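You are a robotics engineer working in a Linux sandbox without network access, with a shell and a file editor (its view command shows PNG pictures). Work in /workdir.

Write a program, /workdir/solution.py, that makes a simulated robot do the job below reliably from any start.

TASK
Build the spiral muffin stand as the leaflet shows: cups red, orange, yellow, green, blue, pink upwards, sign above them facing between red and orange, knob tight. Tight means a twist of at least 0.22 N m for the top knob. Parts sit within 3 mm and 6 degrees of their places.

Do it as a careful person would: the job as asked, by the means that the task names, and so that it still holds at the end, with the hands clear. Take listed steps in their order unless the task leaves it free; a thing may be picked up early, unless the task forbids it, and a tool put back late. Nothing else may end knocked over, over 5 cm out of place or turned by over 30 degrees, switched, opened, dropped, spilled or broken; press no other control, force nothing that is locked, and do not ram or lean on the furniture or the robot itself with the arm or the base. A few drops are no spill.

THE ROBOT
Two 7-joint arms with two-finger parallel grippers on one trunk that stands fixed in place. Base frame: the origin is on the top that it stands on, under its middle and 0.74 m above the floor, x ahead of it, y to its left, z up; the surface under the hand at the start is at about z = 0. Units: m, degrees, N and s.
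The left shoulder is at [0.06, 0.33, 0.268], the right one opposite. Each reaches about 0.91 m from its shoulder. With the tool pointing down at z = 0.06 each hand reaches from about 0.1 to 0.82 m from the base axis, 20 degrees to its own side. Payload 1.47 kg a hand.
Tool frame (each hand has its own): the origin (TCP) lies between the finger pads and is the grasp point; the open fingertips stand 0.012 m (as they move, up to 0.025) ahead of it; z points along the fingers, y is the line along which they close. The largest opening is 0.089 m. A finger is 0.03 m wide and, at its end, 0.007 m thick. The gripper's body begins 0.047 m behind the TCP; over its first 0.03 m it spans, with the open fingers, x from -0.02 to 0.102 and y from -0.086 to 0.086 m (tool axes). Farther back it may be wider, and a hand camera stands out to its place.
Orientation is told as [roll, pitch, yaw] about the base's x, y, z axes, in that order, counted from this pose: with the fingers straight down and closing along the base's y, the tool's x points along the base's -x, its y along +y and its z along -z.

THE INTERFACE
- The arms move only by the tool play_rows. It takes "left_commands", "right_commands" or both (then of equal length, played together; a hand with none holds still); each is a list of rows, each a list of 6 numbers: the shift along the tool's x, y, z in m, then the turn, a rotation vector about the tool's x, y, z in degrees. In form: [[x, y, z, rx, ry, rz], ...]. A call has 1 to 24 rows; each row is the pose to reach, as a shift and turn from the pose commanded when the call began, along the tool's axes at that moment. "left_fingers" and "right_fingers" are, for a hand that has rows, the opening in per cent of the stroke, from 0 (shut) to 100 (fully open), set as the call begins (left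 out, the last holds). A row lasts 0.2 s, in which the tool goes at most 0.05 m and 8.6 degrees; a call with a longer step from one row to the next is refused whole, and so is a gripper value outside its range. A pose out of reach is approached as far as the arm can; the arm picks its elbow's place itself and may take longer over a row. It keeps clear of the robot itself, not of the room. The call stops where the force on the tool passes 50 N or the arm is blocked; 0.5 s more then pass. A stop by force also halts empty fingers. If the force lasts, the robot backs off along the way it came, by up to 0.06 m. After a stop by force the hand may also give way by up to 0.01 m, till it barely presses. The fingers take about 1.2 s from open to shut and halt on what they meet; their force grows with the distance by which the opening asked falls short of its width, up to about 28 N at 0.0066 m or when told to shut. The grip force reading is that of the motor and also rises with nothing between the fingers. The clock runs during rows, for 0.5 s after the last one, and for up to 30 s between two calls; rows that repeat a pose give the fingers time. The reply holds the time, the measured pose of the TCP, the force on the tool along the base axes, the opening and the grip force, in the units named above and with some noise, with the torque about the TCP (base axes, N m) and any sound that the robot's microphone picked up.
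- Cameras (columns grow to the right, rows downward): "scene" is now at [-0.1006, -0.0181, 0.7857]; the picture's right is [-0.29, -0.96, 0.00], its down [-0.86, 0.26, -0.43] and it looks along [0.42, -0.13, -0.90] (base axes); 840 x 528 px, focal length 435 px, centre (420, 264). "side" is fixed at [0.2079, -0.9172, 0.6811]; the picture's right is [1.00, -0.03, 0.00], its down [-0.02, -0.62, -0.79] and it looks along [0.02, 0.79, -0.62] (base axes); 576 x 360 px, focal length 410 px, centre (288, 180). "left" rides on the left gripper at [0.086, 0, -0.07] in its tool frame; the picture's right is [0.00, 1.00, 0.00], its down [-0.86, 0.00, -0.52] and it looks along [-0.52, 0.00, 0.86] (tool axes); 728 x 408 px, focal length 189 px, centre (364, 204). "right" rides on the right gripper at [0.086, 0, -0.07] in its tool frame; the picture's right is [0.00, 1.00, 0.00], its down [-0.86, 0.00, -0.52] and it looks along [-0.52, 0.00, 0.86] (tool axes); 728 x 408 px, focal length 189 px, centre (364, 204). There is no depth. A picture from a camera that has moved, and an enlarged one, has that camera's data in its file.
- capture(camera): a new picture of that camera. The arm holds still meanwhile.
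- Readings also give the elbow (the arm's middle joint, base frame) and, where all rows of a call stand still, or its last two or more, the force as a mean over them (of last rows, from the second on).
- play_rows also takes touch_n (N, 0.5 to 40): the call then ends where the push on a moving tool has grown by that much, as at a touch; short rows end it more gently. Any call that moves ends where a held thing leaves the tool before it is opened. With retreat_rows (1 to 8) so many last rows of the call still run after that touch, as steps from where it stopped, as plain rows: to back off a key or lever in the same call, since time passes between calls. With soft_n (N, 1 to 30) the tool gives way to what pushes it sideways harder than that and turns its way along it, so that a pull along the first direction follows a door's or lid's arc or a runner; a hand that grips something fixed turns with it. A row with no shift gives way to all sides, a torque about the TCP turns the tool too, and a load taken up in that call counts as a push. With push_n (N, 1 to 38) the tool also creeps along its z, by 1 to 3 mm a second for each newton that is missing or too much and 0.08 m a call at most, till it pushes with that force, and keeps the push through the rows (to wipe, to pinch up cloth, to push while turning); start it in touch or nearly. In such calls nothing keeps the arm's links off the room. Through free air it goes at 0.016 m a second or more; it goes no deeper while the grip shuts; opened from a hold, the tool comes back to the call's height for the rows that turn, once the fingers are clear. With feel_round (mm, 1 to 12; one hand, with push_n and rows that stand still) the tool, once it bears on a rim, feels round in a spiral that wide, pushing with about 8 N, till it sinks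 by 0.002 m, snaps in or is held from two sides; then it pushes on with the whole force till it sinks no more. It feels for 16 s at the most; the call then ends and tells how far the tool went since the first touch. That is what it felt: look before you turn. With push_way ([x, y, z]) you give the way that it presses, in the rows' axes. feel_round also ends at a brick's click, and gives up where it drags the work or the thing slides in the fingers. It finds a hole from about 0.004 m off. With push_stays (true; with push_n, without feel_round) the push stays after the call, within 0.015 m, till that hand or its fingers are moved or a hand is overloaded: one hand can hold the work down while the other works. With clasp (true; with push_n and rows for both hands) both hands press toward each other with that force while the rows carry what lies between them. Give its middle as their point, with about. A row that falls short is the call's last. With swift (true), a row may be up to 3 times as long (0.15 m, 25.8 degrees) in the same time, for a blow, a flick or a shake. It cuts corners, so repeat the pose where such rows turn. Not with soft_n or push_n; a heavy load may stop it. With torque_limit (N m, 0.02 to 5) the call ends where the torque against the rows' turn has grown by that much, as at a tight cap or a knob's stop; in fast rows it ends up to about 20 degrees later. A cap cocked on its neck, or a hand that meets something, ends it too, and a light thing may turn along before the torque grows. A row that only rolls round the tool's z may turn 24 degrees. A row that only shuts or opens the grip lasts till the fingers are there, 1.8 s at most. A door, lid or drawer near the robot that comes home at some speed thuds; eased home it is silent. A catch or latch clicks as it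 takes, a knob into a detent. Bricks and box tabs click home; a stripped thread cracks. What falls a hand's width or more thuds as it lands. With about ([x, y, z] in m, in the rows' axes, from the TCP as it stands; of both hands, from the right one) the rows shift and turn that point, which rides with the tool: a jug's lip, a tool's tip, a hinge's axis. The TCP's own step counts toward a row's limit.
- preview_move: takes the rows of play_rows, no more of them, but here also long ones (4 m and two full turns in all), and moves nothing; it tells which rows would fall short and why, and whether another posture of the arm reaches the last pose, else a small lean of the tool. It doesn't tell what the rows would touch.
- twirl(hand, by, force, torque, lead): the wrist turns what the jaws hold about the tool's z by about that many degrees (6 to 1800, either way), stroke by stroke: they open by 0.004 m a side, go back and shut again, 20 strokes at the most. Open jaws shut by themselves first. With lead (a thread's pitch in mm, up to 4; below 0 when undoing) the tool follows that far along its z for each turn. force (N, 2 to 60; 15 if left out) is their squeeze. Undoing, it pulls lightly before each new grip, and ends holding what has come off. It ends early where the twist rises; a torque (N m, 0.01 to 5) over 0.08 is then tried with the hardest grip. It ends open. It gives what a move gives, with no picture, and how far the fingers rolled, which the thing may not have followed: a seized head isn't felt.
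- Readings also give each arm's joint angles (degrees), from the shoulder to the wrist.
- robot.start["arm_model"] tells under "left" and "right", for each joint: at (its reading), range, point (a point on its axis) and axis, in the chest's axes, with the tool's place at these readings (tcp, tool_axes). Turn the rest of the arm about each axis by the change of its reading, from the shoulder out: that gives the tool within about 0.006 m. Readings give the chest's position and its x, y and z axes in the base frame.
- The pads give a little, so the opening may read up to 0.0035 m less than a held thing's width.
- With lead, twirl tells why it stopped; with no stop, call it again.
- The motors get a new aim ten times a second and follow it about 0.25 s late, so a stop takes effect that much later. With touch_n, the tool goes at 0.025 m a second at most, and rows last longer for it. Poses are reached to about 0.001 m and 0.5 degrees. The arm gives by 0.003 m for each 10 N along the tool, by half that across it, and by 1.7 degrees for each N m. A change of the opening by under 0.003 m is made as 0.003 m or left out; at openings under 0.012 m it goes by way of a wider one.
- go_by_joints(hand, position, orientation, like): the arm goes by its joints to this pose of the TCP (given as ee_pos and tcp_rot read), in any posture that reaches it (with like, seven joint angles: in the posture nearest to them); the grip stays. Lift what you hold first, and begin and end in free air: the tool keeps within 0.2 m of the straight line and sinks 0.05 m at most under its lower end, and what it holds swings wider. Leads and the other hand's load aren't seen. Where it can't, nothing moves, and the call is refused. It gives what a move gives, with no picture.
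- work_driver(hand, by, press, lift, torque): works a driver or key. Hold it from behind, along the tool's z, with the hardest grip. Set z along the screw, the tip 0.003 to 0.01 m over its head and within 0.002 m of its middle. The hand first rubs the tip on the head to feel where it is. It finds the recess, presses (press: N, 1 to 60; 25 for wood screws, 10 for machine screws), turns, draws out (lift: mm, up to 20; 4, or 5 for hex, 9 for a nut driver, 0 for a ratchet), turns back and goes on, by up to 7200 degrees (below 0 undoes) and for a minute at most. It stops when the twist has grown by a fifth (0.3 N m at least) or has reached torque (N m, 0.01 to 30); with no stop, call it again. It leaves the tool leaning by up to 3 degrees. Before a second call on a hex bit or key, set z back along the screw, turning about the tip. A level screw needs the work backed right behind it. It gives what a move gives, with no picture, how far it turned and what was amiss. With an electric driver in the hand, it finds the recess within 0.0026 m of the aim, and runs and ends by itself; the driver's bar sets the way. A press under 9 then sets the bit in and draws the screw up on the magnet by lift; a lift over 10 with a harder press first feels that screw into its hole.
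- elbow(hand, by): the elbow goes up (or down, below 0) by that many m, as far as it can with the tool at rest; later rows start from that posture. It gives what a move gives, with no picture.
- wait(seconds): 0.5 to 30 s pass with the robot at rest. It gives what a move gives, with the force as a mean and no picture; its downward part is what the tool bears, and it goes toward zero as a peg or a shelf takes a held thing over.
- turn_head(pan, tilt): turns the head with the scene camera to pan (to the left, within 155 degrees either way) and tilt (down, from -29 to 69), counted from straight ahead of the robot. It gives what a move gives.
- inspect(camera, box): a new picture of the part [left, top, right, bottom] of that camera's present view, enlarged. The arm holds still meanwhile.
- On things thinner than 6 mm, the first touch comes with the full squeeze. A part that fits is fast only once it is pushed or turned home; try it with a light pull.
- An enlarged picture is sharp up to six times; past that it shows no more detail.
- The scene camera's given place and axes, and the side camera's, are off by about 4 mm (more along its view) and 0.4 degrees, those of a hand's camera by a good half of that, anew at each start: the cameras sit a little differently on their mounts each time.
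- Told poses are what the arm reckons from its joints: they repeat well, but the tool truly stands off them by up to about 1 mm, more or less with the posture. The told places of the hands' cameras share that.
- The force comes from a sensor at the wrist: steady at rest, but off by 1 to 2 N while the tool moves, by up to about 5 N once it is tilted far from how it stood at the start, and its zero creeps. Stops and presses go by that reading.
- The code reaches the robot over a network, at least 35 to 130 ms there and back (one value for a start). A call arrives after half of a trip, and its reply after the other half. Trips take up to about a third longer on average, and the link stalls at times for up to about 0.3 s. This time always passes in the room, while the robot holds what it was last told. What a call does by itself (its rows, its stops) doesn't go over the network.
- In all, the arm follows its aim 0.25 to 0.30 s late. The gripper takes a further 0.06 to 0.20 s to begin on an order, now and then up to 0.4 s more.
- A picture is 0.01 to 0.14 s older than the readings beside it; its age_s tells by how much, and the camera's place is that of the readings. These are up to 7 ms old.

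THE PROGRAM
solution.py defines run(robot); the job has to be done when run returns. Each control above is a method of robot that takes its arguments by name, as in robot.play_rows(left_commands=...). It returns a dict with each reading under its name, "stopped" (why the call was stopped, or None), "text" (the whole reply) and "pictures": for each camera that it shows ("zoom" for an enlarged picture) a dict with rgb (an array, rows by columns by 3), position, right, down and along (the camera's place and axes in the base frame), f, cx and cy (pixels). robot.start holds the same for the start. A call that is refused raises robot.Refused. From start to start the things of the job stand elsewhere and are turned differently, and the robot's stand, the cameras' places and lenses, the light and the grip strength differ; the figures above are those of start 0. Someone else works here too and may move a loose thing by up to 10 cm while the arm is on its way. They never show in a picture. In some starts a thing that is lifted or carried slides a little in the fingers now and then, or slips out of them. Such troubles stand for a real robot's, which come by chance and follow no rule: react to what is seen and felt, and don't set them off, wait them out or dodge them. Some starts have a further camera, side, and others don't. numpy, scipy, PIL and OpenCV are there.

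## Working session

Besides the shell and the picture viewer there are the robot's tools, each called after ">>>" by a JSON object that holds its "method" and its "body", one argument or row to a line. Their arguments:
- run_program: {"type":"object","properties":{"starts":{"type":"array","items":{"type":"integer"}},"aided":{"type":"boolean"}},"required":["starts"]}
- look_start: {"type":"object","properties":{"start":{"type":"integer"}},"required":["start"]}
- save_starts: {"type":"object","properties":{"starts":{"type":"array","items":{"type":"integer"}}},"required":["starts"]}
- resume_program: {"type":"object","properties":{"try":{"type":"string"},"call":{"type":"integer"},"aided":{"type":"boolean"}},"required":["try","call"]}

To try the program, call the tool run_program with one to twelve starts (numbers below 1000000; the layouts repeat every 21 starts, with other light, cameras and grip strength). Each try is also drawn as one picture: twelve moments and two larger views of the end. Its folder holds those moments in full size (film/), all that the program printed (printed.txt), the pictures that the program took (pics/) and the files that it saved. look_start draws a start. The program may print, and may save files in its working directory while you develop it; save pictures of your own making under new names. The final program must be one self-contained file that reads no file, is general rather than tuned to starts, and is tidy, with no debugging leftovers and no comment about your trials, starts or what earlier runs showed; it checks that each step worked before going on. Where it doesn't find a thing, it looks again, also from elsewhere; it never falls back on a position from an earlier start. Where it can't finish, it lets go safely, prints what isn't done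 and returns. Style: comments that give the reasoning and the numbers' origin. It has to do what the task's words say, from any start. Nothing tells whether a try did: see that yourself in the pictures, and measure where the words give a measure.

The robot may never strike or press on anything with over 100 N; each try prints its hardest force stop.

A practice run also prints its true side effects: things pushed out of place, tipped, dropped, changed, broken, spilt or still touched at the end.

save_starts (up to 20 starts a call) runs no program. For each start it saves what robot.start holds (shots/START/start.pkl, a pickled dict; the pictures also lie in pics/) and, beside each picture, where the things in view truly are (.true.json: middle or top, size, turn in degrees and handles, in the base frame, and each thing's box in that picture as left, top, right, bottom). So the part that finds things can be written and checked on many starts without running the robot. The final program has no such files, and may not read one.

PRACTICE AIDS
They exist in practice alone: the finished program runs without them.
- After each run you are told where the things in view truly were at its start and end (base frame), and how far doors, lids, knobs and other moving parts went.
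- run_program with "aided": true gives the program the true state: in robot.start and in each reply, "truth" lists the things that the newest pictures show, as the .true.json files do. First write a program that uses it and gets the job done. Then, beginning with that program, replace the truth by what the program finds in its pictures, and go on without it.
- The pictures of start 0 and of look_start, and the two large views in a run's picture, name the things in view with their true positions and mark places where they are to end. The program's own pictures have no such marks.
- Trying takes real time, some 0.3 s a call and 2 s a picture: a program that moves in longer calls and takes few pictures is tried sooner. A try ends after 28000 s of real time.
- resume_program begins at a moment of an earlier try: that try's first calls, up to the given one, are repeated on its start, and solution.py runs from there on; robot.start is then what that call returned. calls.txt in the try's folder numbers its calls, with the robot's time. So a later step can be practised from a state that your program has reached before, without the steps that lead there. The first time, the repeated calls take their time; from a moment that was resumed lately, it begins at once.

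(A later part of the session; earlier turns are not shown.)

```bash
cd /workdir; cat src/c_parts.py src/e_room.py
```

```text
# ---------------------------------------------------------------------------------------------
# The kit. Sizes were measured in enlarged pictures of the parts and between the fingers. A
# part's frame lies in the middle of its underside, with x along an arm or out of the sign's face.
# ---------------------------------------------------------------------------------------------
POST_FLATS, HOLE_FLATS = 14.0, 14.4  # mm across the flats: 0.2 mm and 3 degrees of play
POST_SHOULDER, POST_TIP = 0.223, 0.243  # where the full hexagon ends, and the stud on top of it
FOOT_TOP = 0.022
PEG_OUT, PEG_SEAT = 0.085, 0.0065  # a cup's place on its arm
COLOURS = ("red", "orange", "yellow", "green", "blue", "pink")


@dataclass(eq=False)
class Kind:
    shape: Shape
    bulk: list  # upright cylinders that enclose it: x, y, radius, height in mm
    height: float  # of the piece that the fingers hold
    width: float = 0.0  # between the fingers
    floor: float = 0.002  # the fingers stay this far over its underside
    period: float = 0.0  # the turn after which it looks the same; 0 if it is round
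    middle: float = 0.0  # x of the middle between the fingers
    fallen: "Part" = None  # for a kind that has fallen over: the upright kind, as it lies in this frame
    tipped: np.ndarray = None  # and this frame's pose on the table from which it drops back


def ring_shape(radius, height, chamfer, hole_yaw=0.0):
    """A collar or hub. Its lower chamfer lies in its own shadow, and is left out."""
    profile = [(radius, chamfer), (radius, height - chamfer), (radius - chamfer, height)]
    return Shape().turned(profile).outline(hexagon(HOLE_FLATS, height, hole_yaw))


def post_shape():
    shape = Shape().prism(hexagon(POST_FLATS, 22), hexagon(POST_FLATS, 223))
    shape.prism(hexagon(POST_FLATS, 223), hexagon(8.8, 229.3))
    return shape.turned([(4, 229.3), (4, 240), (3, 243)])


POST = Kind(post_shape(), [(0, 0, 8.1, 243)], POST_TIP, POST_FLATS / 1000, period=60)
FOOT = Kind(Shape(6).turned([(82, 0), (82, 13)]),
            [(0, 0, 82, 15), (0, 0, 65, 19), (0, 0, 40, 22)], FOOT_TOP)
THICK = Kind(ring_shape(17.85, 18, 0.9), [(0, 0, 18, 18)], 0.018, 0.036, period=60)
THIN = Kind(ring_shape(14.9, 8, 1), [(0, 0, 15, 8)], 0.008, 0.030, period=60)
ARM = Kind(ring_shape(14.85, 26, 1).box((12, 75), (-7.2, 7.2), (0.7, 6.6))
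           .turned([(12.8, 0.2), (12.8, 7)], 85).turned([(3.9, 7), (3.9, 14.7), (2.8, 16.3)], 85),
           [(0, 0, 15, 26), (85, 0, 13, 7), (85, 0, 4, 16)] + [(x, 0, 9, 6) for x in range(20, 75, 12)],
           0.026, 0.030, floor=0.009, period=360)  # held above its bar, so from any side
ARM_END = Kind(ARM.shape, ARM.bulk, 0.007, 0.026, floor=0.0015, period=360, middle=PEG_OUT)  # held by its disc
SIGN = Kind(ring_shape(14.8, 26, 1, 30).box((14.1, 17.6), (-37.3, 37.3), (0.5, 25.3)),
            [(0, 0, 15, 26)] + [(16, y, 5, 26) for y in range(-36, 37, 12)],
            0.026, 0.0325, floor=0.009, period=360, middle=0.00125)
CUP = Kind(Shape().turned([(13, 0), (13, 10)]).turned([(25.3, 10.9), (28.9, 28)]).circle(27.3, 28),
           [(0, 0, 29, 28)], 0.028, 0.0575, floor=0.010)
KNOB = Kind(Shape().turned([(10.8, 0), (10.8, 17.3)])
            .turned([(16.8, 17.3), (17.2, 27), (15.7, 29.7), (12, 32.3), (7, 32.9)], dome=26),
            [(0, 0, 17, 33)], 0.0275, 0.034, floor=0.007)
TIN = Kind(Shape(6).turned([(99, 0), (99, 86)]), [(0, 0, 103, 92), (0, 0, 16, 115)], 0.086)
KIT = {"foot": FOOT, "thick collar": THICK, "arm": ARM, "sign": SIGN, "thin collar": THIN, "knob": KNOB,
       **{colour + " cup": CUP for colour in COLOURS}, "red tin": TIN, "green tin": TIN}


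@dataclass(eq=False)
class Part:
    name: str
    kind: Kind
    pose: np.ndarray
    rivals: tuple = ()  # other ways in which it might be lying there, as seen from afar

    def solids(self):
        """Its bulk as the planner's solids (see gap_to)."""
        bulk = np.array(self.kind.bulk) / 1000
        middles = apply(self.pose, bulk * (1, 1, 0, 0.5) @ np.eye(4)[:, [0, 1, 3]])
        radius, half, cosine, sine = bulk[:, 2], bulk[:, 3] / 2, abs(self.pose[2, 2]), np.hypot(*self.pose[:2, 2])
        spread = np.minimum(radius + half * sine, np.hypot(radius, half))
        return np.c_[middles, spread, half * cosine + radius * sine, 0 * half]


class Group:
    """Parts that stand firmly together, as one shape in the given frame."""

    def __init__(self, parts, frame):
        self.members = [(part.kind.shape, inverse(frame) @ part.pose) for part in parts]
        self.points = np.concatenate([apply(pose, shape.points) for shape, pose in self.members])

    def hides(self, points, eye):
        return np.any([shape.hides(apply(inverse(pose), points), apply(inverse(pose), eye))
                       for shape, pose in self.members], 0)

    def edges(self, eye):
        found = []
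        for shape, pose in self.members:
            points, tangents = shape.edges(apply(inverse(pose), eye))
            edges = np.c_[apply(pose, points), tangents @ pose[:3, :3].T]
            for other, place in self.members:
                if place is not pose:
                    edges = edges[~other.hides(apply(inverse(place), edges[:, :3]), apply(inverse(place), eye))]
            found.append(edges)
        return np.hsplit(np.concatenate(found), 2)


def fallen_kind(kind, lean, roll, spin=0.0):
    """A kind as it lies after a fall: spun about its own axis, then leaning by lean about y. Held
    along y, rolled back by roll and let go on the table, it drops upright or onto its side."""
    def grounded(shape, pose):
        return shifted(pose, -apply(pose, shape.points)[:, 2].min() * UP)

    axes = turn("y", -lean) @ turn("z", spin)
    part = Part("", kind, grounded(kind.shape, pose_of(-axes[:, 2] * kind.height / 2, axes)))
    shape, bulk = Group([part], np.eye(4)), [(x, y, r, z + half) for x, y, z, r, half, _ in 1000 * part.solids()]
    return Kind(shape, bulk, shape.points[:, 2].max(), kind.width, period=0 if lean == 180 else 360,
                fallen=part, tipped=grounded(shape, pose_of(axes=turn("y", roll))))


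# The ways in which each kind can lie, from its shape. The wrist allows a roll of 100 degrees at
# most, so what lies upside down comes upright by way of its side.
FALLS = {ARM: [(90, 60, 91.3), (90, 60, -91.3), (188, 85)], CUP: [(80, 55), (180, 100)],
         KNOB: [(90, 80), (70, 60), (180, 90)], THICK: [(90, 55)], THIN: [(90, 55)]}
FALLEN = {kind: [fallen_kind(kind, *fall) for fall in falls] for kind, falls in FALLS.items()}


# ---------------------------------------------------------------------------------------------
# The gripper, in its tool frame, from the robot's data and from side views.
# ---------------------------------------------------------------------------------------------
STROKE = 0.0887
PAD_HALF = 0.016
TILTS = (-62, 38)  # the hand leans so far over the table: any further, and its block or its camera would touch


def tip_ahead(opening):
    """How far the fingertips stand ahead of the TCP: they swing on 55 mm links as they shut."""
    return np.sqrt(0.055 ** 2 - (0.0355 - (STROKE - opening) / 2) ** 2) - 0.030


@functools.cache
def hand_boxes(opening):
    """The hand as boxes (x, y and z ranges in mm): body, block, camera, strut, plug, flange, fingers."""
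    boxes = [((-20, 29), (-50, 50), (-80, -48)), ((-37, 37), (-50, 50), (-152, -80)),
             ((-56, -32), (-16, 16), (-120, -83)), ((72, 108), (-13, 13), (-100, -66)),
             ((37, 80), (-8, 8), (-130, -95)), ((-15, 15), (-55, 55), (-175, -152)),
             ((-38, 38), (-38, 38), (-240, -152))]
    pad, tip = 500 * opening, 1000 * tip_ahead(opening)
    for thick, back, front in ((7, 9, 0), (14, 36, 9), (34, 60, 36), (44, 110, 60)):
        for side in (-1, 1):
            boxes.append(((-16, 16), sorted((side * pad, side * (pad + thick))), (tip - back, tip - front)))
    return boxes


@functools.cache
def hand_shape(opening):
    """What of the hand can stand in its own camera's view: the body and the fingers."""
    shape, boxes = Shape(50), hand_boxes(opening)
    for box in boxes[:1] + boxes[-8:]:
        shape.box(*box)
    return shape


@functools.cache
def hand_balls(opening):
    """The hand as balls (x, y, z, radius) that fill its boxes and bulge a little towards the edges."""
    balls = []
    for box in np.array(hand_boxes(opening)):
        radius = np.diff(box).min() / 2
        steps = [np.linspace(low + radius, high - radius, int(np.ceil((high - low) / radius / 1.4 - 0.5)))
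                 for low, high in box]
        balls += [(*centre, radius + min(0.2 * radius, 3)) for centre in itertools.product(*steps)]
    return np.array(balls) / 1000


def tool_axes(azimuth, tilt):
    """The fingers lean by tilt towards azimuth, with the camera behind them."""
    return turn("z", azimuth) @ turn("y", -tilt) @ TOOL_DOWN


def grasp_of(kind, azimuth, tilt):
    """The tool's pose in a part's frame. The part's top meets the pads' middle line, as deep as
    its floor allows; where that is less than 4 mm, it lies nearer to the pads' lower corner."""
    axes = tool_axes(azimuth, tilt)
    sine, cosine = np.sin(np.radians(tilt)), np.cos(np.radians(tilt))
    depth = (kind.height - kind.floor - PAD_HALF * abs(sine)) / cosine
    aside = (0.004 - depth) * cosine / sine if depth < 0.004 else 0.0
    held = (aside, 0, tip_ahead(kind.width) - max(depth, 0.004))
    return pose_of((kind.middle, 0, kind.height) - axes @ held, axes)


@functools.cache
def fallen_grasp_of(kind, azimuth, tilt):
    """The same for a fallen kind, or None. The pads cover as much as they can of its upper part, yet
    stay 2 mm off the table, also once it is rolled, and 2.5 mm off an arm's bar on their way down."""
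    axes, points, own = tool_axes(azimuth, tilt), kind.shape.points, kind.fallen.kind
    band = apply(kind.fallen.pose, np.outer(np.linspace(max(own.floor, own.height - 0.014), own.height, 8), UP))
    offsets = np.mgrid[-18:19, :1, :20].reshape(3, -1).T / 1000
    tips = band.mean(0) + offsets @ axes.T

    def depths(points):
        local = (points - tips[:, None]) @ axes
        return np.minimum(PAD_HALF - np.abs(local[..., 0]), -local[..., 2])

    corners = tips[:, None] + PAD_HALF * np.outer((-1, 1), axes[:, 0])
    clear = np.minimum(corners[..., 2], apply(kind.tipped, corners)[..., 2]).min(1) > 0.002
    beside = points[np.abs(np.abs(points[:, 1]) - kind.width / 2 - 0.012) < 0.01]
    for below in np.arange(0, 0.03, 0.003):
        clear &= (depths(beside - below * UP) < -0.0025).all(1)
    cover = clear * depths(band).clip(0, 0.005).mean(1) - 0.01 * np.linalg.norm(offsets, axis=1)
    return pose_of(tips[cover.argmax()] - tip_ahead(kind.width) * axes[:, 2], axes) if cover.max() > 0.0018 else None


# ---------------------------------------------------------------------------------------------
# The room: the robot keeps clear of itself only, so every move is checked here first.
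# ---------------------------------------------------------------------------------------------
FAR = 0.04  # wider gaps are all the same to the planner
CELL, CORNER, CELLS = 0.01, np.array([-0.4, -1.2, 0.0]), (140, 240, 46)  # the map of clutter
BENT = 6  # with a straighter shoulder a pose does not tell its first and third joint apart
TALLEST = 0.35  # the leaflet, 0.3 m high, is the tallest thing on the table


def gap_to(points, solids):
    """Distance to solids: upright cylinders (middle, radius, half height), padded by a sixth number."""
    offset = points - solids[..., :3]
    side = np.hypot(offset[..., 0], offset[..., 1]) - solids[..., 3]
    rise = np.abs(offset[..., 2]) - solids[..., 4]
    return np.hypot(side.clip(0), rise.clip(0)) + np.maximum(side, rise).clip(None, 0) - solids[..., 5]


def as_solids(centres, radii):
    """Balls as solids: points that are padded by their radius."""
    return np.concatenate([centres, np.broadcast_to(np.c_[0 * radii, 0 * radii, radii], centres.shape)], -1)


def least_gap(centres, radii, solids):
    """For each row of balls, the least gap to the solids (one set for all rows, or one each)."""
    solids = np.broadcast_to(solids, (len(centres),) + solids.shape[-2:])
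    middle = centres.mean(1, keepdims=True)
    spread = (np.linalg.norm(centres - middle, axis=2) + radii).max(1, keepdims=True)
    rows, near = np.nonzero(gap_to(middle, solids) < spread + FAR)
    gaps = np.full(len(centres), FAR)
    for at in range(0, len(rows), 4000):
        row, solid = rows[at:at + 4000], near[at:at + 4000]
        np.minimum.at(gaps, row, (gap_to(centres[row], solids[row, solid, None]) - radii).min(1))
    return gaps


def carry(poses, points):
    """Points (one set, or one for each pose) carried by each of the poses."""
    return points @ poses[:, :3, :3].transpose(0, 2, 1) + poses[:, None, :3, 3]


# The trunk as pictures show it: the mast, the head, the pedestal and the plate on it.
TRUNK = np.r_[balls_along((0, 0, 120), (-170, 0, 750), 30), balls_along((-180, 0, 790), (-110, 0, 790), 60)]
TRUNK = np.r_[as_solids(TRUNK[:, :3], TRUNK[:, 3]), [(0, 0, 0.05, 0.052, 0.05, 0)],
              [(x, 0, 0.105, 0.03, 0.018, 0) for x in np.linspace(-0.08, 0.055, 8)]]
SHY = np.array([0, 0, 0, 0, 0, 0.018])  # the robot halts a hand 20 to 27 mm from a column or the other arm


class Room:
    def __init__(self, rig):
        self.rig, self.arms = rig, rig.arms
        self.parts = []  # all that is known to stand on the table or on the stand
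        self.rests = {hand: rig.joints(hand) for hand in HANDS}  # each arm's posture while the other moves
        self.barred = {hand: [] for hand in HANDS}  # tool poses that the robot turned out not to reach
        self.random = np.random.default_rng(0)
        plinths = [(*arm.shoulder[:2], 0.006, 0.063, 0.006, 0) for arm in self.arms.values()]
        sockets = [(arm.shoulder[0] - 0.065, arm.shoulder[1], 0.03, 0.03, 0.03, 0) for arm in self.arms.values()]
        self.trunk = np.r_[TRUNK, plinths, sockets]
        self.set_clutter(np.zeros(CELLS[:2]))

    def now(self):
        """The room with the arms where they stand, in place of where they rest."""
        room = copy.copy(self)
        room.rests = {hand: self.rig.joints(hand) for hand in HANDS}
        return room

    def set_clutter(self, heights):
        """Takes the heights of all that is no part of the job: tins, leaflet, walls."""
        self.heights = heights
        free = (np.arange(CELLS[2]) + 0.5) * CELL > heights[..., None]
        self.clutter = np.ones(CELLS) if free.all() else (ndimage.distance_transform_edt(free) - 0.5) * CELL

    def clutter_gap(self, centres, radii):
        cells = np.moveaxis((centres - CORNER) / CELL - 0.5, -1, 0)
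        return (ndimage.map_coordinates(self.clutter, cells, order=1, mode="nearest") - radii).min(-1)

    def solids(self, spared=()):
        return np.concatenate([np.empty((0, 6))] + [part.solids() for part in self.parts if part not in spared])

    def body(self, hand, joints):
        """That arm's links and its open hand, as solids."""
        arm, balls = self.arms[hand], hand_balls(STROKE)
        frames = arm.frames(joints)
        return as_solids(arm.balls(frames)[0], arm.radii), as_solids(apply(frames[0, 7], balls[:, :3]), balls[:, 3])

    def others(self, hand):
        """The robot without that arm. Aloft, where the arms only swing, the robot keeps 12 mm further off."""
        solids = np.r_[self.trunk, np.concatenate(self.body(OTHER[hand], self.rests[OTHER[hand]])) + SHY]
        solids[solids[:, 2] > 0.38, 5] += 0.012
        return solids

    def hand_gaps(self, hand, tools, opening, load, spared=(), rise=0.0):
        """Gaps of the hand and its load (points in the tool frame) to the room and to the rest of
        the robot, on the whole way straight up by rise."""
        sweep = np.array([0, 0, -rise / 2, 0, rise / 2, 0])
        solids, others = self.solids(spared) + sweep, self.others(hand) + sweep
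        balls = hand_balls(opening)
        centres, radii = carry(tools, balls[:, :3]), balls[:, 3]
        room = np.minimum(least_gap(centres, radii, solids), self.clutter_gap(centres, radii))
        if load is not None:
            # A part may pass closer than the hand may: the kit leaves it little more room itself.
            points, column = carry(tools, load), np.r_[self.arms[hand].shoulder[:2], 0.15, 0.047, 0.16, 0]
            gap = least_gap(points, 0.0, np.r_[solids, others, [column + sweep]])
            room = np.minimum(room, np.minimum(gap, self.clutter_gap(points, 0.0)) + 0.005)
        return room, least_gap(centres, radii, others)

    def link_gaps(self, hand, joints, opening, load=None):
        """Gaps of the arm's links to the room and to the robot, the arm's own hand included."""
        arm, solids, others = self.arms[hand], self.solids(), self.others(hand)
        frames = arm.frames(joints)
        centres = arm.balls(frames)
        swings = (arm.links > 0) | (arm.centres[:, 1] != 0)  # all but the column
        links = as_solids(centres, arm.radii)
        own = links + SHY * (~swings | (arm.links < 2) & (np.abs(arm.centres[:, 1]) > 0.05))[:, None]
        room = np.minimum(self.clutter_gap(centres[:, swings], arm.radii[swings]),
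                          (centres[:, swings, 2] - arm.radii[swings]).min(1))
        robot = np.full(len(frames), FAR)
        for numbers, behind in (((0,), -1), ((1,), -1), ((2, 3), 0), ((4, 5), 1)):
            group = swings & np.isin(arm.links, numbers)
            balls = centres[:, group], arm.radii[group]
            gap = least_gap(*balls, solids)
            if numbers == (0,):  # the shoulder keeps to one circle, so 12 mm are as good as 30 elsewhere
                gap = np.maximum(gap, 10 * gap - 0.09)
            room = np.minimum(room, gap)
            robot = np.minimum(robot, least_gap(*balls, others))
            robot = np.minimum(robot, least_gap(*balls, own[:, arm.links <= behind]))
        balls = hand_balls(opening)
        off_wrist = own[:, (arm.links < 4) | (arm.centres[:, 2] < -0.09)]
        robot = np.minimum(robot, least_gap(carry(frames[:, 7], balls[:, :3]), balls[:, 3], off_wrist))
        if load is not None:
            room = np.minimum(room, least_gap(carry(frames[:, 7], load), 0.0, links[:, swings & (arm.links < 4)]))
        return room, robot

    def posture_costs(self, hand, joints, opening, load=None):
        """Low for roomy postures, endless for those under the margins. The links keep 12 mm from
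        the room, since the arm's posture is foreseen only to a degree or two."""
        room, robot = self.link_gaps(hand, joints, opening, load)
        slack = self.arms[hand].slack(joints)
        costs = 3 * np.exp(-room / 0.012) + 2 * np.exp(-robot / 0.012) + 2 * np.exp(-slack.clip(0) / 12)
        costs += 0.1 * ((joints[:, [0, 2, 4]] / (120, 90, 60)) ** 2).sum(1)  # an untwisted arm is preferred
        return np.where((room > 0.012) & (robot > 0.004) & (slack > 8), costs, np.inf)

    def visits(self, hand, goals, rise, opening, loads=None, spared=()):
        """For each tool pose: the cost of coming straight down to it from rise above, and the
        joint angles to begin with. The hand may touch the spared parts."""
        arm = self.arms[hand]
        room, robot = self.hand_gaps(hand, goals, opening, loads, spared, rise)
        overhung = np.minimum(*self.hand_gaps(hand, goals, opening, loads, spared, rise + 0.12)) < 0  # hard to get at
        hand_costs = 3 * np.exp(-room / 0.008) + 2 * np.exp(-robot / 0.012) + 0.7 * overhung
        for pose in self.barred[hand]:
            robot[alike(goals, pose, 0.02)] = 0
        fits = np.flatnonzero((room > 0.004) & (robot > 0.004))
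        best, entries = np.full(len(goals), np.inf), np.zeros((len(goals), 7))
        joints, index = arm.postures(goals[fits])
        usable = (arm.slack(joints) > 8) & (joints[:, 5] > 0) & (np.abs(joints[:, 0]) < 150)
        joints, index = joints[usable], fits[index[usable]]
        if not len(index):
            return best, entries
        costs = self.posture_costs(hand, joints, opening)
        order = np.lexsort((costs, index))
        rank = np.arange(len(order)) - np.searchsorted(index[order], index[order])
        keep = order[np.isin(rank, (0, 1, 3, 6)) & np.isfinite(costs[order])]  # a few unlike ones for each goal
        joints, index, costs = joints[keep], index[keep], costs[keep]
        for height in np.linspace(0, rise, int(np.ceil(rise / 0.045)) + 1)[1:] if len(keep) else ():
            joints = arm.follow(joints, pose_of((0, 0, height)) @ goals[index])
            held = None if loads is None else loads[index]
            costs = np.maximum(costs, self.posture_costs(hand, joints, opening, held))
        costs += 2 * np.exp(-(joints[:, 1] / (1.5 * BENT)) ** 2) + np.where(np.abs(joints[:, 1]) < BENT / 2, np.inf, 0)
        for i in np.argsort(-costs):
            best[index[i]], entries[index[i]] = costs[i] + hand_costs[index[i]], joints[i]
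        return best, entries

    def descends(self, hand, goal, opening, load=None):
        """Whether the links stay clear of the room and the load as the arm goes straight to the goal."""
        joints, arm = self.rig.joints(hand)[None], self.arms[hand]
        for place in np.linspace(self.rig.tool(hand)[:3, 3], goal[:3, 3], 11)[1:]:
            joints = arm.follow(joints, pose_of(place, goal[:3, :3])[None])
            if arm.slack(joints)[0] < 0 or self.link_gaps(hand, joints, opening, load)[0][0] < 0.005:
                return False
        return True

    def route(self, hand, start, goal, opening, load=None, berth=0.01):
        """Joint angles between which the arm can go straight, from the start to the goal; or None."""
        arm = self.arms[hand]
        levers = np.array([1.0, 1.0, 0.7, 0.7, 0.4, 0.5, 0.25])  # how far each joint swings the hand

        def gaps(joints):
            tools = arm.frames(joints)[:, 7]
            room, robot = np.minimum(self.hand_gaps(hand, tools, opening, load),
                                     self.link_gaps(hand, joints, opening, load))
            lowest = carry(tools, hand_balls(opening)[:, :3] if load is None else load)[..., 2].min(1)
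            return np.c_[np.minimum(room, lowest - 0.015), robot, -0.04 * tools[:, 2, 2]]

        ends = np.array([start, goal])
        at_ends = gaps(ends) - 0.002

        def free(joints):
            """30 mm from the room and berth from the robot, with the fingers pointing downwards;
            near an end that has less, the margin grows from there."""
            away = np.linalg.norm((joints[:, None] - ends) * levers, axis=2)
            margins = (at_ends + 0.0003 * away[..., None]).min(1).clip(None, (0.03, berth, 0.012))
            return (gaps(joints) > margins).all(1) & (np.minimum(joints - arm.low, arm.high - joints) > 0).all(1)

        def passable(a, b):
            """Coarsely first, as most ways fail; then at every 1.5 degrees."""
            way = np.linspace(a, b, int(np.linalg.norm((b - a) * levers) / 1.5) + 3)
            return free(way[4::8]).all() and free(way).all() if len(way) > 16 else free(way).all()

        def grow(tree):
            """Adds branches to a tree of ways: short moves of the tool, mostly upwards, with some
            change of posture, each as far as it is free."""
            stems = [tree[i] for i in (len(tree) * self.random.random(12) ** 0.5).astype(int)]
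            roots = np.array([stem[-1] for stem in stems])
            tools = arm.frames(roots)[:, 7]
            tools[:, :3, 3] += self.random.normal((0, 0, 0.05), (0.05, 0.05, 0.03), (12, 3))
            aims = arm.follow(roots + self.random.normal(0, 10, roots.shape), tools)
            aims = np.where(aims < 360, aims, roots + self.random.normal(0, 20, roots.shape))
            ways = np.linspace(roots, roots + (aims - roots).clip(-30, 30), 21, axis=1)
            reached = np.cumprod(free(ways.reshape(-1, 7)).reshape(12, -1), axis=1).sum(1) - 1
            return [stem + [way[last]] for stem, way, last in zip(stems, ways, reached)
                    if last > 6 and abs(way[last, 1]) > BENT]

        # Two trees of ways grow from the ends till a straight way joins them; then corners are cut.
        trees, new = ([[start]], [[goal]]), [[start]]
        for side in itertools.islice(itertools.cycle((0, 1)), 60):
            for branch in new:
                nearest = min(trees[1 - side], key=lambda other: np.linalg.norm((other[-1] - branch[-1]) * levers))
                if passable(branch[-1], nearest[-1]):
                    way, cut = (branch + nearest[::-1])[::1 - 2 * side], [0]
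                    while cut[-1] < len(way) - 1:
                        further = range(len(way) - 1, cut[-1] + 1, -1)
                        cut.append(next((i for i in further if passable(way[cut[-1]], way[i])), cut[-1] + 1))
                    return np.array(way)[cut]
            new = grow(trees[1 - side])
            trees[1 - side].extend(new)
        return None
```

```bash
cd /workdir; cat src/i_plan.py
```

```text
# ---------------------------------------------------------------------------------------------
# Planning: which hand takes which part with which grip.
# ---------------------------------------------------------------------------------------------
LIFT = 0.055  # the straight way over a part on the table: enough to clear the others
HOVER = POST_TIP + 0.06  # a part's underside comes to the stand at this height
SLANT = 38  # what goes far down the post is held at this tilt, so that the post passes the gripper's body


def leaflet():
    """The steps: each part's name and its pose on the foot, with x along the lowest arm."""
    arms = [upright(0, 0, FOOT_TOP + THICK.height + i * ARM.height, 60 * i) for i in range(6)]
    top = arms[-1][2, 3] + ARM.height
    return [("thick collar", upright(0, 0, FOOT_TOP, 0)), *(("arm", pose) for pose in arms),
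            *((colour + " cup", pose @ upright(PEG_OUT, 0, PEG_SEAT, 0)) for colour, pose in zip(COLOURS, arms)),
            ("sign", upright(0, 0, top, 30)), ("thin collar", upright(0, 0, top + SIGN.height, 0)),
            ("knob", upright(0, 0, top + SIGN.height + THIN.height, 0))]


STEPS = leaflet()
TURNS = {name: index for index, (name, _) in enumerate(STEPS)}  # the last step that needs each name
ONWARD, PLAIN, STEEP = range(3)  # a grip suits the part's next place, or the table only, or is a last resort


def upright_grips(kind):
    """An arm's bar must not point at the camera, and the sign is held across its face."""
    azimuths = {ARM: range(-150, 151, 10), ARM_END: (0, 180), SIGN: (90, 270)}.get(kind, range(0, 360, 15))
    tilts = {THICK: ((SLANT,), (0, 20, -20), (-40, -55)), ARM: ((SLANT,), (0, 20), (-20, -40, -55)),
             ARM_END: ((), (0, 10, -10), (30, -30)), CUP: ((0, 20, -20, 30, SLANT), (-SLANT,), (-55,)),
             SIGN: ((0, 15, -15, 30), (-30,), (SLANT, -45, -55)), THIN: ((0,), (15, -15, 30, -30), (SLANT, -55)),
             KNOB: ((0,), (20, -20, SLANT), (-40, -55))}[kind]
    return [((azimuth, tilt, use), grasp_of(kind, azimuth, tilt))
            for use in (ONWARD, PLAIN, STEEP) for tilt in tilts[use] for azimuth in azimuths]


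def fallen_grips(kind):
    """The fingers close along the line that it is rolled about; a round one may be rolled any way."""
    grips = []
    for tilt, azimuth in itertools.product(np.linspace(*TILTS, 11), range(0, 360, 180 if kind.period else 15)):
        own = azimuth if kind.period else 180 * (tilt < 0)
        if (grasp := fallen_grasp_of(kind, own, tilt)) is not None:
            grips.append(((azimuth, tilt, ONWARD), upright(0, 0, 0, azimuth - own) @ grasp))
    return grips


@functools.cache
def grips_of(kind):
    """The ways to hold a kind: rows of azimuth, tilt and use; the tool's poses; and the part's
    outline in the tool's frame."""
    grips, grasps = map(np.array, zip(*(fallen_grips if kind.fallen else upright_grips)(kind)))
    return grips, grasps, np.array([apply(inverse(grasp), kind.shape.points[::8]) for grasp in grasps])


def opening_for(kind):
    """8 mm to spare on either side: more than a part's place is off, and little enough for a crowded table."""
    return round(kind.width + 0.016, 3)


def stands_on_table(pose):
    return pose[2, 3] < FOOT_TOP / 2 or lean_of(pose) > 45


@dataclass
class Plan:
    cost: float
    hand: str
    part: Part
    kind: Kind  # tells how it is held
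    spin: float  # turns the part's frame, by one of its symmetries, to suit the grasp
    grasp: np.ndarray
    fetch_joints: np.ndarray
    place_joints: np.ndarray
    target: np.ndarray
    rests: dict


@dataclass
class Access:
    """For each hand and grip: the cost of coming down to a part at this pose, and the joint angles to begin with."""
    kind: Kind
    pose: np.ndarray
    rests: dict
    costs: np.ndarray
    joints: np.ndarray

    def __bool__(self):
        return bool(np.isfinite(self.costs).any())


def pair(part, fetching, placing, extra=0.0):
    """The easiest plan that joins these two accesses with one grip, or None."""
    kind, (grips, grasps, _) = fetching.kind, grips_of(fetching.kind)
    spins = grips[:, None, 0] - grips[:, 0]
    same = (grips[:, None, 1] == grips[:, 1]) & (spins % (kind.period or 1) == 0)
    awkward = np.where(same, np.abs(grips[:, 1]) / 100 + (grips[:, 2] == STEEP), np.inf)
    costs = fetching.costs[:, :, None] + placing.costs[:, None] + awkward
    costs += np.abs(fetching.joints[:, :, None] - placing.joints[:, None]).sum(3) / 1000 + extra
    side, i, j = best = np.unravel_index(costs.argmin(), costs.shape)
    if np.isinf(costs[best]):
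        return None
    return Plan(costs[best], HANDS[side], part, kind, spins[i, j], grasps[j],
                fetching.joints[side, i], placing.joints[side, j], placing.pose, fetching.rests)


def cheapest(plans):
    return min(filter(None, plans), key=lambda plan: plan.cost, default=None)


class Planner(Scout):
    @property
    def step(self):
        return min(self.todo, default=len(STEPS))

    @property
    def loose(self):
        return [part for part in self.room.parts if part.kind is not TIN and part not in self.stand]

    @contextlib.contextmanager
    def foreseen(self, count, gone=(), yaw=0):
        """Within this the room is as it will be after that many steps, without the parts that are gone."""
        real, frame = (self.room.parts, self.stand), self.stand[0].pose @ upright(0, 0, 0, yaw)
        coming = [Part(name, KIT[name], frame @ place)
                  for step, (name, place) in enumerate(STEPS[:count]) if step in self.todo]
        self.room.parts, self.stand = [part for part in real[0] if part not in gone] + coming, real[1] + coming
        try:
            yield frame
        finally:
            self.room.parts, self.stand = real

    def bearers(self, pose):
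        """What of the stand a part at that pose touches, or slides along."""
        if stands_on_table(pose):
            return []
        if apart(pose, self.stand[0].pose) < PEG_OUT / 2:
            return [self.stand[1], [part for part in self.stand if part.kind not in (CUP, POST)][-1]]
        arms = [part for part in self.stand if part.kind is ARM]
        return [min(arms, key=lambda arm: abs(arm.pose[2, 3] + PEG_SEAT - pose[2, 3]))]

    def access(self, kind, pose, spared=(), use=ONWARD):
        """Tries all grips, up to that use, in which the fingers close level and the hand's tilt is allowed."""
        grips, grasps, loads = grips_of(kind)
        x, y, z = (pose @ grasps)[:, 2, :3].T  # how far the tool's axes point upwards
        tilts = np.degrees(np.arctan2(-x, -z)).round()
        tried = (grips[:, 2] <= use) & (np.abs(y) < 0.1) & (tilts >= TILTS[0]) & (tilts <= TILTS[1])
        rise = LIFT if stands_on_table(pose) else HOVER - pose[2, 3]
        access = Access(kind, pose, self.room.rests, np.full((2, len(grips)), np.inf), np.zeros((2, len(grips), 7)))
        for side, hand in enumerate(HANDS):
            access.costs[side, tried], access.joints[side, tried] = self.room.visits(
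                hand, pose @ grasps[tried], rise, opening_for(kind), loads[tried], [*spared, *self.bearers(pose)])
        return access

    def fetchings(self, part, use=PLAIN):
        """All accesses to a loose part."""
        kinds = (ARM, ARM_END) if part.kind is ARM else (part.kind,)
        return list(filter(None, (self.access(kind, part.pose, [part], use) for kind in kinds)))

    def placings(self, kind, step, spared=()):
        """The accesses to where a part goes next: its place on the stand, or room to be set upright."""
        places = self.free_places(kind)[:60] @ kind.tipped if kind.fallen else [self.stand[0].pose @ STEPS[step][1]]
        return list(itertools.islice(filter(None, (self.access(kind, place, spared) for place in places)), 12))

    def direct(self, parts, step):
        """The easiest way to take one of these like parts to its next place in one grip, or None."""
        placings = self.placings(parts[0].kind, step, parts[:len(parts) == 1])
        fetchings = [(part, self.access(part.kind, part.pose, [part])) for part in parts if placings]
        return cheapest(pair(*fetching, placing) for fetching in fetchings for placing in placings)

    def somehow(self, planning, parts, step):
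        """Plans with the arms at their usual rests, and failing that with them turned away from a part."""
        for shunned in (None, *parts) if parts else ():
            self.choose_rests(shunned)
            plan = planning([shunned] if shunned else parts, step)
            if plan:
                return plan
        return None

    def cramped(self, parts, count, limit, gone=()):
        """Those of the parts that would cost more than the limit to take after that many steps."""
        self.choose_rests()
        found = []
        for part in (part for part in parts if apart(part.pose, self.stand[0].pose) < 0.3):
            earlier = [other for other in self.loose if TURNS[other.name] < TURNS[part.name]]
            with self.foreseen(count, [*gone, *earlier]):
                if not any(fetching.costs.min() < limit for fetching in self.fetchings(part)):
                    found.append(part)
        return found

    def free_places(self, kind):
        """Poses on the table with room all round, the roomiest first, and those in front before those aside."""
        yaws = range(0, 360, 60 if kind.period > 60 or kind.fallen else 360)
        places = np.array([upright(x, y, 0, yaw) for x in np.arange(0.16, 0.58, 0.04)
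                           for y in np.arange(-0.52, 0.53, 0.04) for yaw in yaws])
        solids, spiral = Part("", kind, np.eye(4)).solids(), (*self.stand[0].pose[:2, 3], 0, PEG_OUT + 0.06, 0, 0)
        around = np.r_[self.room.solids(), self.room.trunk, [spiral]] + (0, 0, 0, 0.03, 0.3, 0)  # 30 mm for a finger
        centres = carry(places, solids[:, :3])
        gaps = np.minimum(least_gap(centres, solids[:, 3], around), self.room.clutter_gap(centres, solids[:, 3] + 0.03))
        order = np.argsort(0.1 * np.hypot(places[:, 0, 3] - 0.33, places[:, 1, 3]) - gaps)
        return places[order[gaps[order] > -0.015]]

    def detour(self, parts, step):
        """A plan that takes one of the parts to a place on the table from which it can go on at
        that step, or None."""
        kind, plans = parts[0].kind, []
        fetchings = [(part, fetching) for part in parts for fetching in self.fetchings(part, STEEP)]
        with self.foreseen(step, parts):
            placings = self.placings(kind, step)
        for count, place in enumerate(self.free_places(kind)[:150] if placings and fetchings else ()):
            with self.foreseen(step):
                again = self.access(kind, place)
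            if onward := cheapest(pair(parts[0], again, placing) for placing in placings):
                plans += [pair(part, fetching, self.access(fetching.kind, place, use=STEEP), onward.cost)
                          for part, fetching in fetchings]
            if any(plans) and count >= 10:
                break
        return cheapest(plans)

    def spiral_costs(self, yaw=0):
        """What it will cost to put on each cup that is still to come, and the sign."""
        costs = []
        for step, (name, place) in enumerate(STEPS):
            if step in self.todo and KIT[name] in (CUP, SIGN):
                with self.foreseen(step, self.loose, yaw) as frame:
                    costs.append(min(self.access(KIT[name], frame @ place).costs.min(), 100))
        trace("spiral", yaw, np.round(costs, 1).tolist())
        return np.array(costs)

    def choose_spiral(self):
        """The lowest arm may point along any of the post's six flats. Takes the one that leaves the
        hands most room, and turns the foot's frame to it."""
        yaw = min(range(0, 360, 60), key=lambda yaw: (self.spiral_costs(yaw) ** 2).sum())
        self.move_stand(self.stand[0].pose @ upright(0, 0, 0, yaw))

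    def roomier_place(self):
        """If a peg is too close to a column or anything else that is tall: a free pose for the foot,
        within 45 mm and 25 degrees of its own, that gives the pegs 10 mm more at least. Else None."""
        if TURNS["sign"] not in self.todo or self.spiral_costs().max() < 2.5:
            return None
        ways = [(0, 0, 0), *(reach * way for reach in (0.015, 0.03, 0.045) for way in RING)]
        poses = self.stand[0].pose @ np.array([upright(*way, yaw) for way in ways for yaw in (0, 12, -12, 25, -25)])
        columns = [(*arm.shoulder[:2], 0.15, 0.047, 0.16, 0) for arm in self.rig.arms.values()]
        around = np.r_[self.room.solids(self.stand), self.room.trunk, columns]
        rims, pegs = carry(poses, np.array([0.01 * UP])), carry(poses, PEG_OUT * RING[::2] + 0.1 * UP)
        free = gap_to(rims, around).min(1) - FOOT.bulk[0][2] / 1000
        tall = around[around[:, 2] + around[:, 4] > 0.05]
        space = np.minimum(gap_to(pegs[:, :, None], tall).min((1, 2)), self.room.clutter_gap(pegs, 0.0))
        worth = space.clip(None, 0.09) + 0.3 * free.clip(None, 0.03)
        best = np.where(free > min(free[0] - 0.001, 0.01), worth, -1).argmax()
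        trace("roomier", space[0], space[best], free[0], free[best], poses[best])
        return poses[best] if space[best] > space[0] + 0.01 else None

    def best_move(self):
        """The plan for the next part. What has fallen over is set upright first. Of the arms, those
        go first that the growing stand would shut in; any other part that it would shut in is moved
        out beforehand."""
        step, name = self.step, STEPS[self.step][0]
        for part in (part for part in self.loose if part.kind.fallen):
            if plan := self.somehow(self.direct, [part], step) or self.somehow(self.detour, [part], step):
                return plan
        standing = [part for part in self.loose if not part.kind.fallen]
        parts = [part for part in standing if part.name == name]
        if all(part.name != name for part in self.loose):
            raise Trouble(f"the {name} is not to be seen")
        urgent = self.cramped(parts, TURNS[name], 2) if len(parts) > 1 else []
        plan = self.somehow(self.direct, urgent, step) or self.somehow(self.direct, parts, step)
        if plan:
            for part in self.cramped([part for part in standing if part is not plan.part], step + 1, 4, [plan.part]):
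                detour = self.somehow(self.detour, [part], step + 1 if part.kind is ARM else TURNS[part.name])
                if detour:
                    return detour
        plan = plan or self.somehow(self.detour, urgent, step) or self.somehow(self.detour, parts, step)
        if not plan:
            for poses in self.room.barred.values():
                poses.clear()  # what failed once is better than nothing
            raise Trouble(f"no hand can take the {name} to its place")
        return plan

    def next_move(self):
        """The best move for which the arm also finds a way with the part in its hand."""
        for _ in range(6):
            plan = self.best_move()
            room, load = copy.copy(self.room), apply(inverse(plan.grasp), plan.kind.shape.points[::8])
            room.parts, room.rests = [part for part in room.parts if part is not plan.part], plan.rests
            if room.route(plan.hand, plan.fetch_joints, plan.place_joints, opening_for(plan.kind), load) is not None:
                return plan
            self.room.barred[plan.hand].append(plan.part.pose @ upright(0, 0, 0, plan.spin) @ plan.grasp)
        raise Trouble(f"no way was found for the {plan.part.name}")
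```

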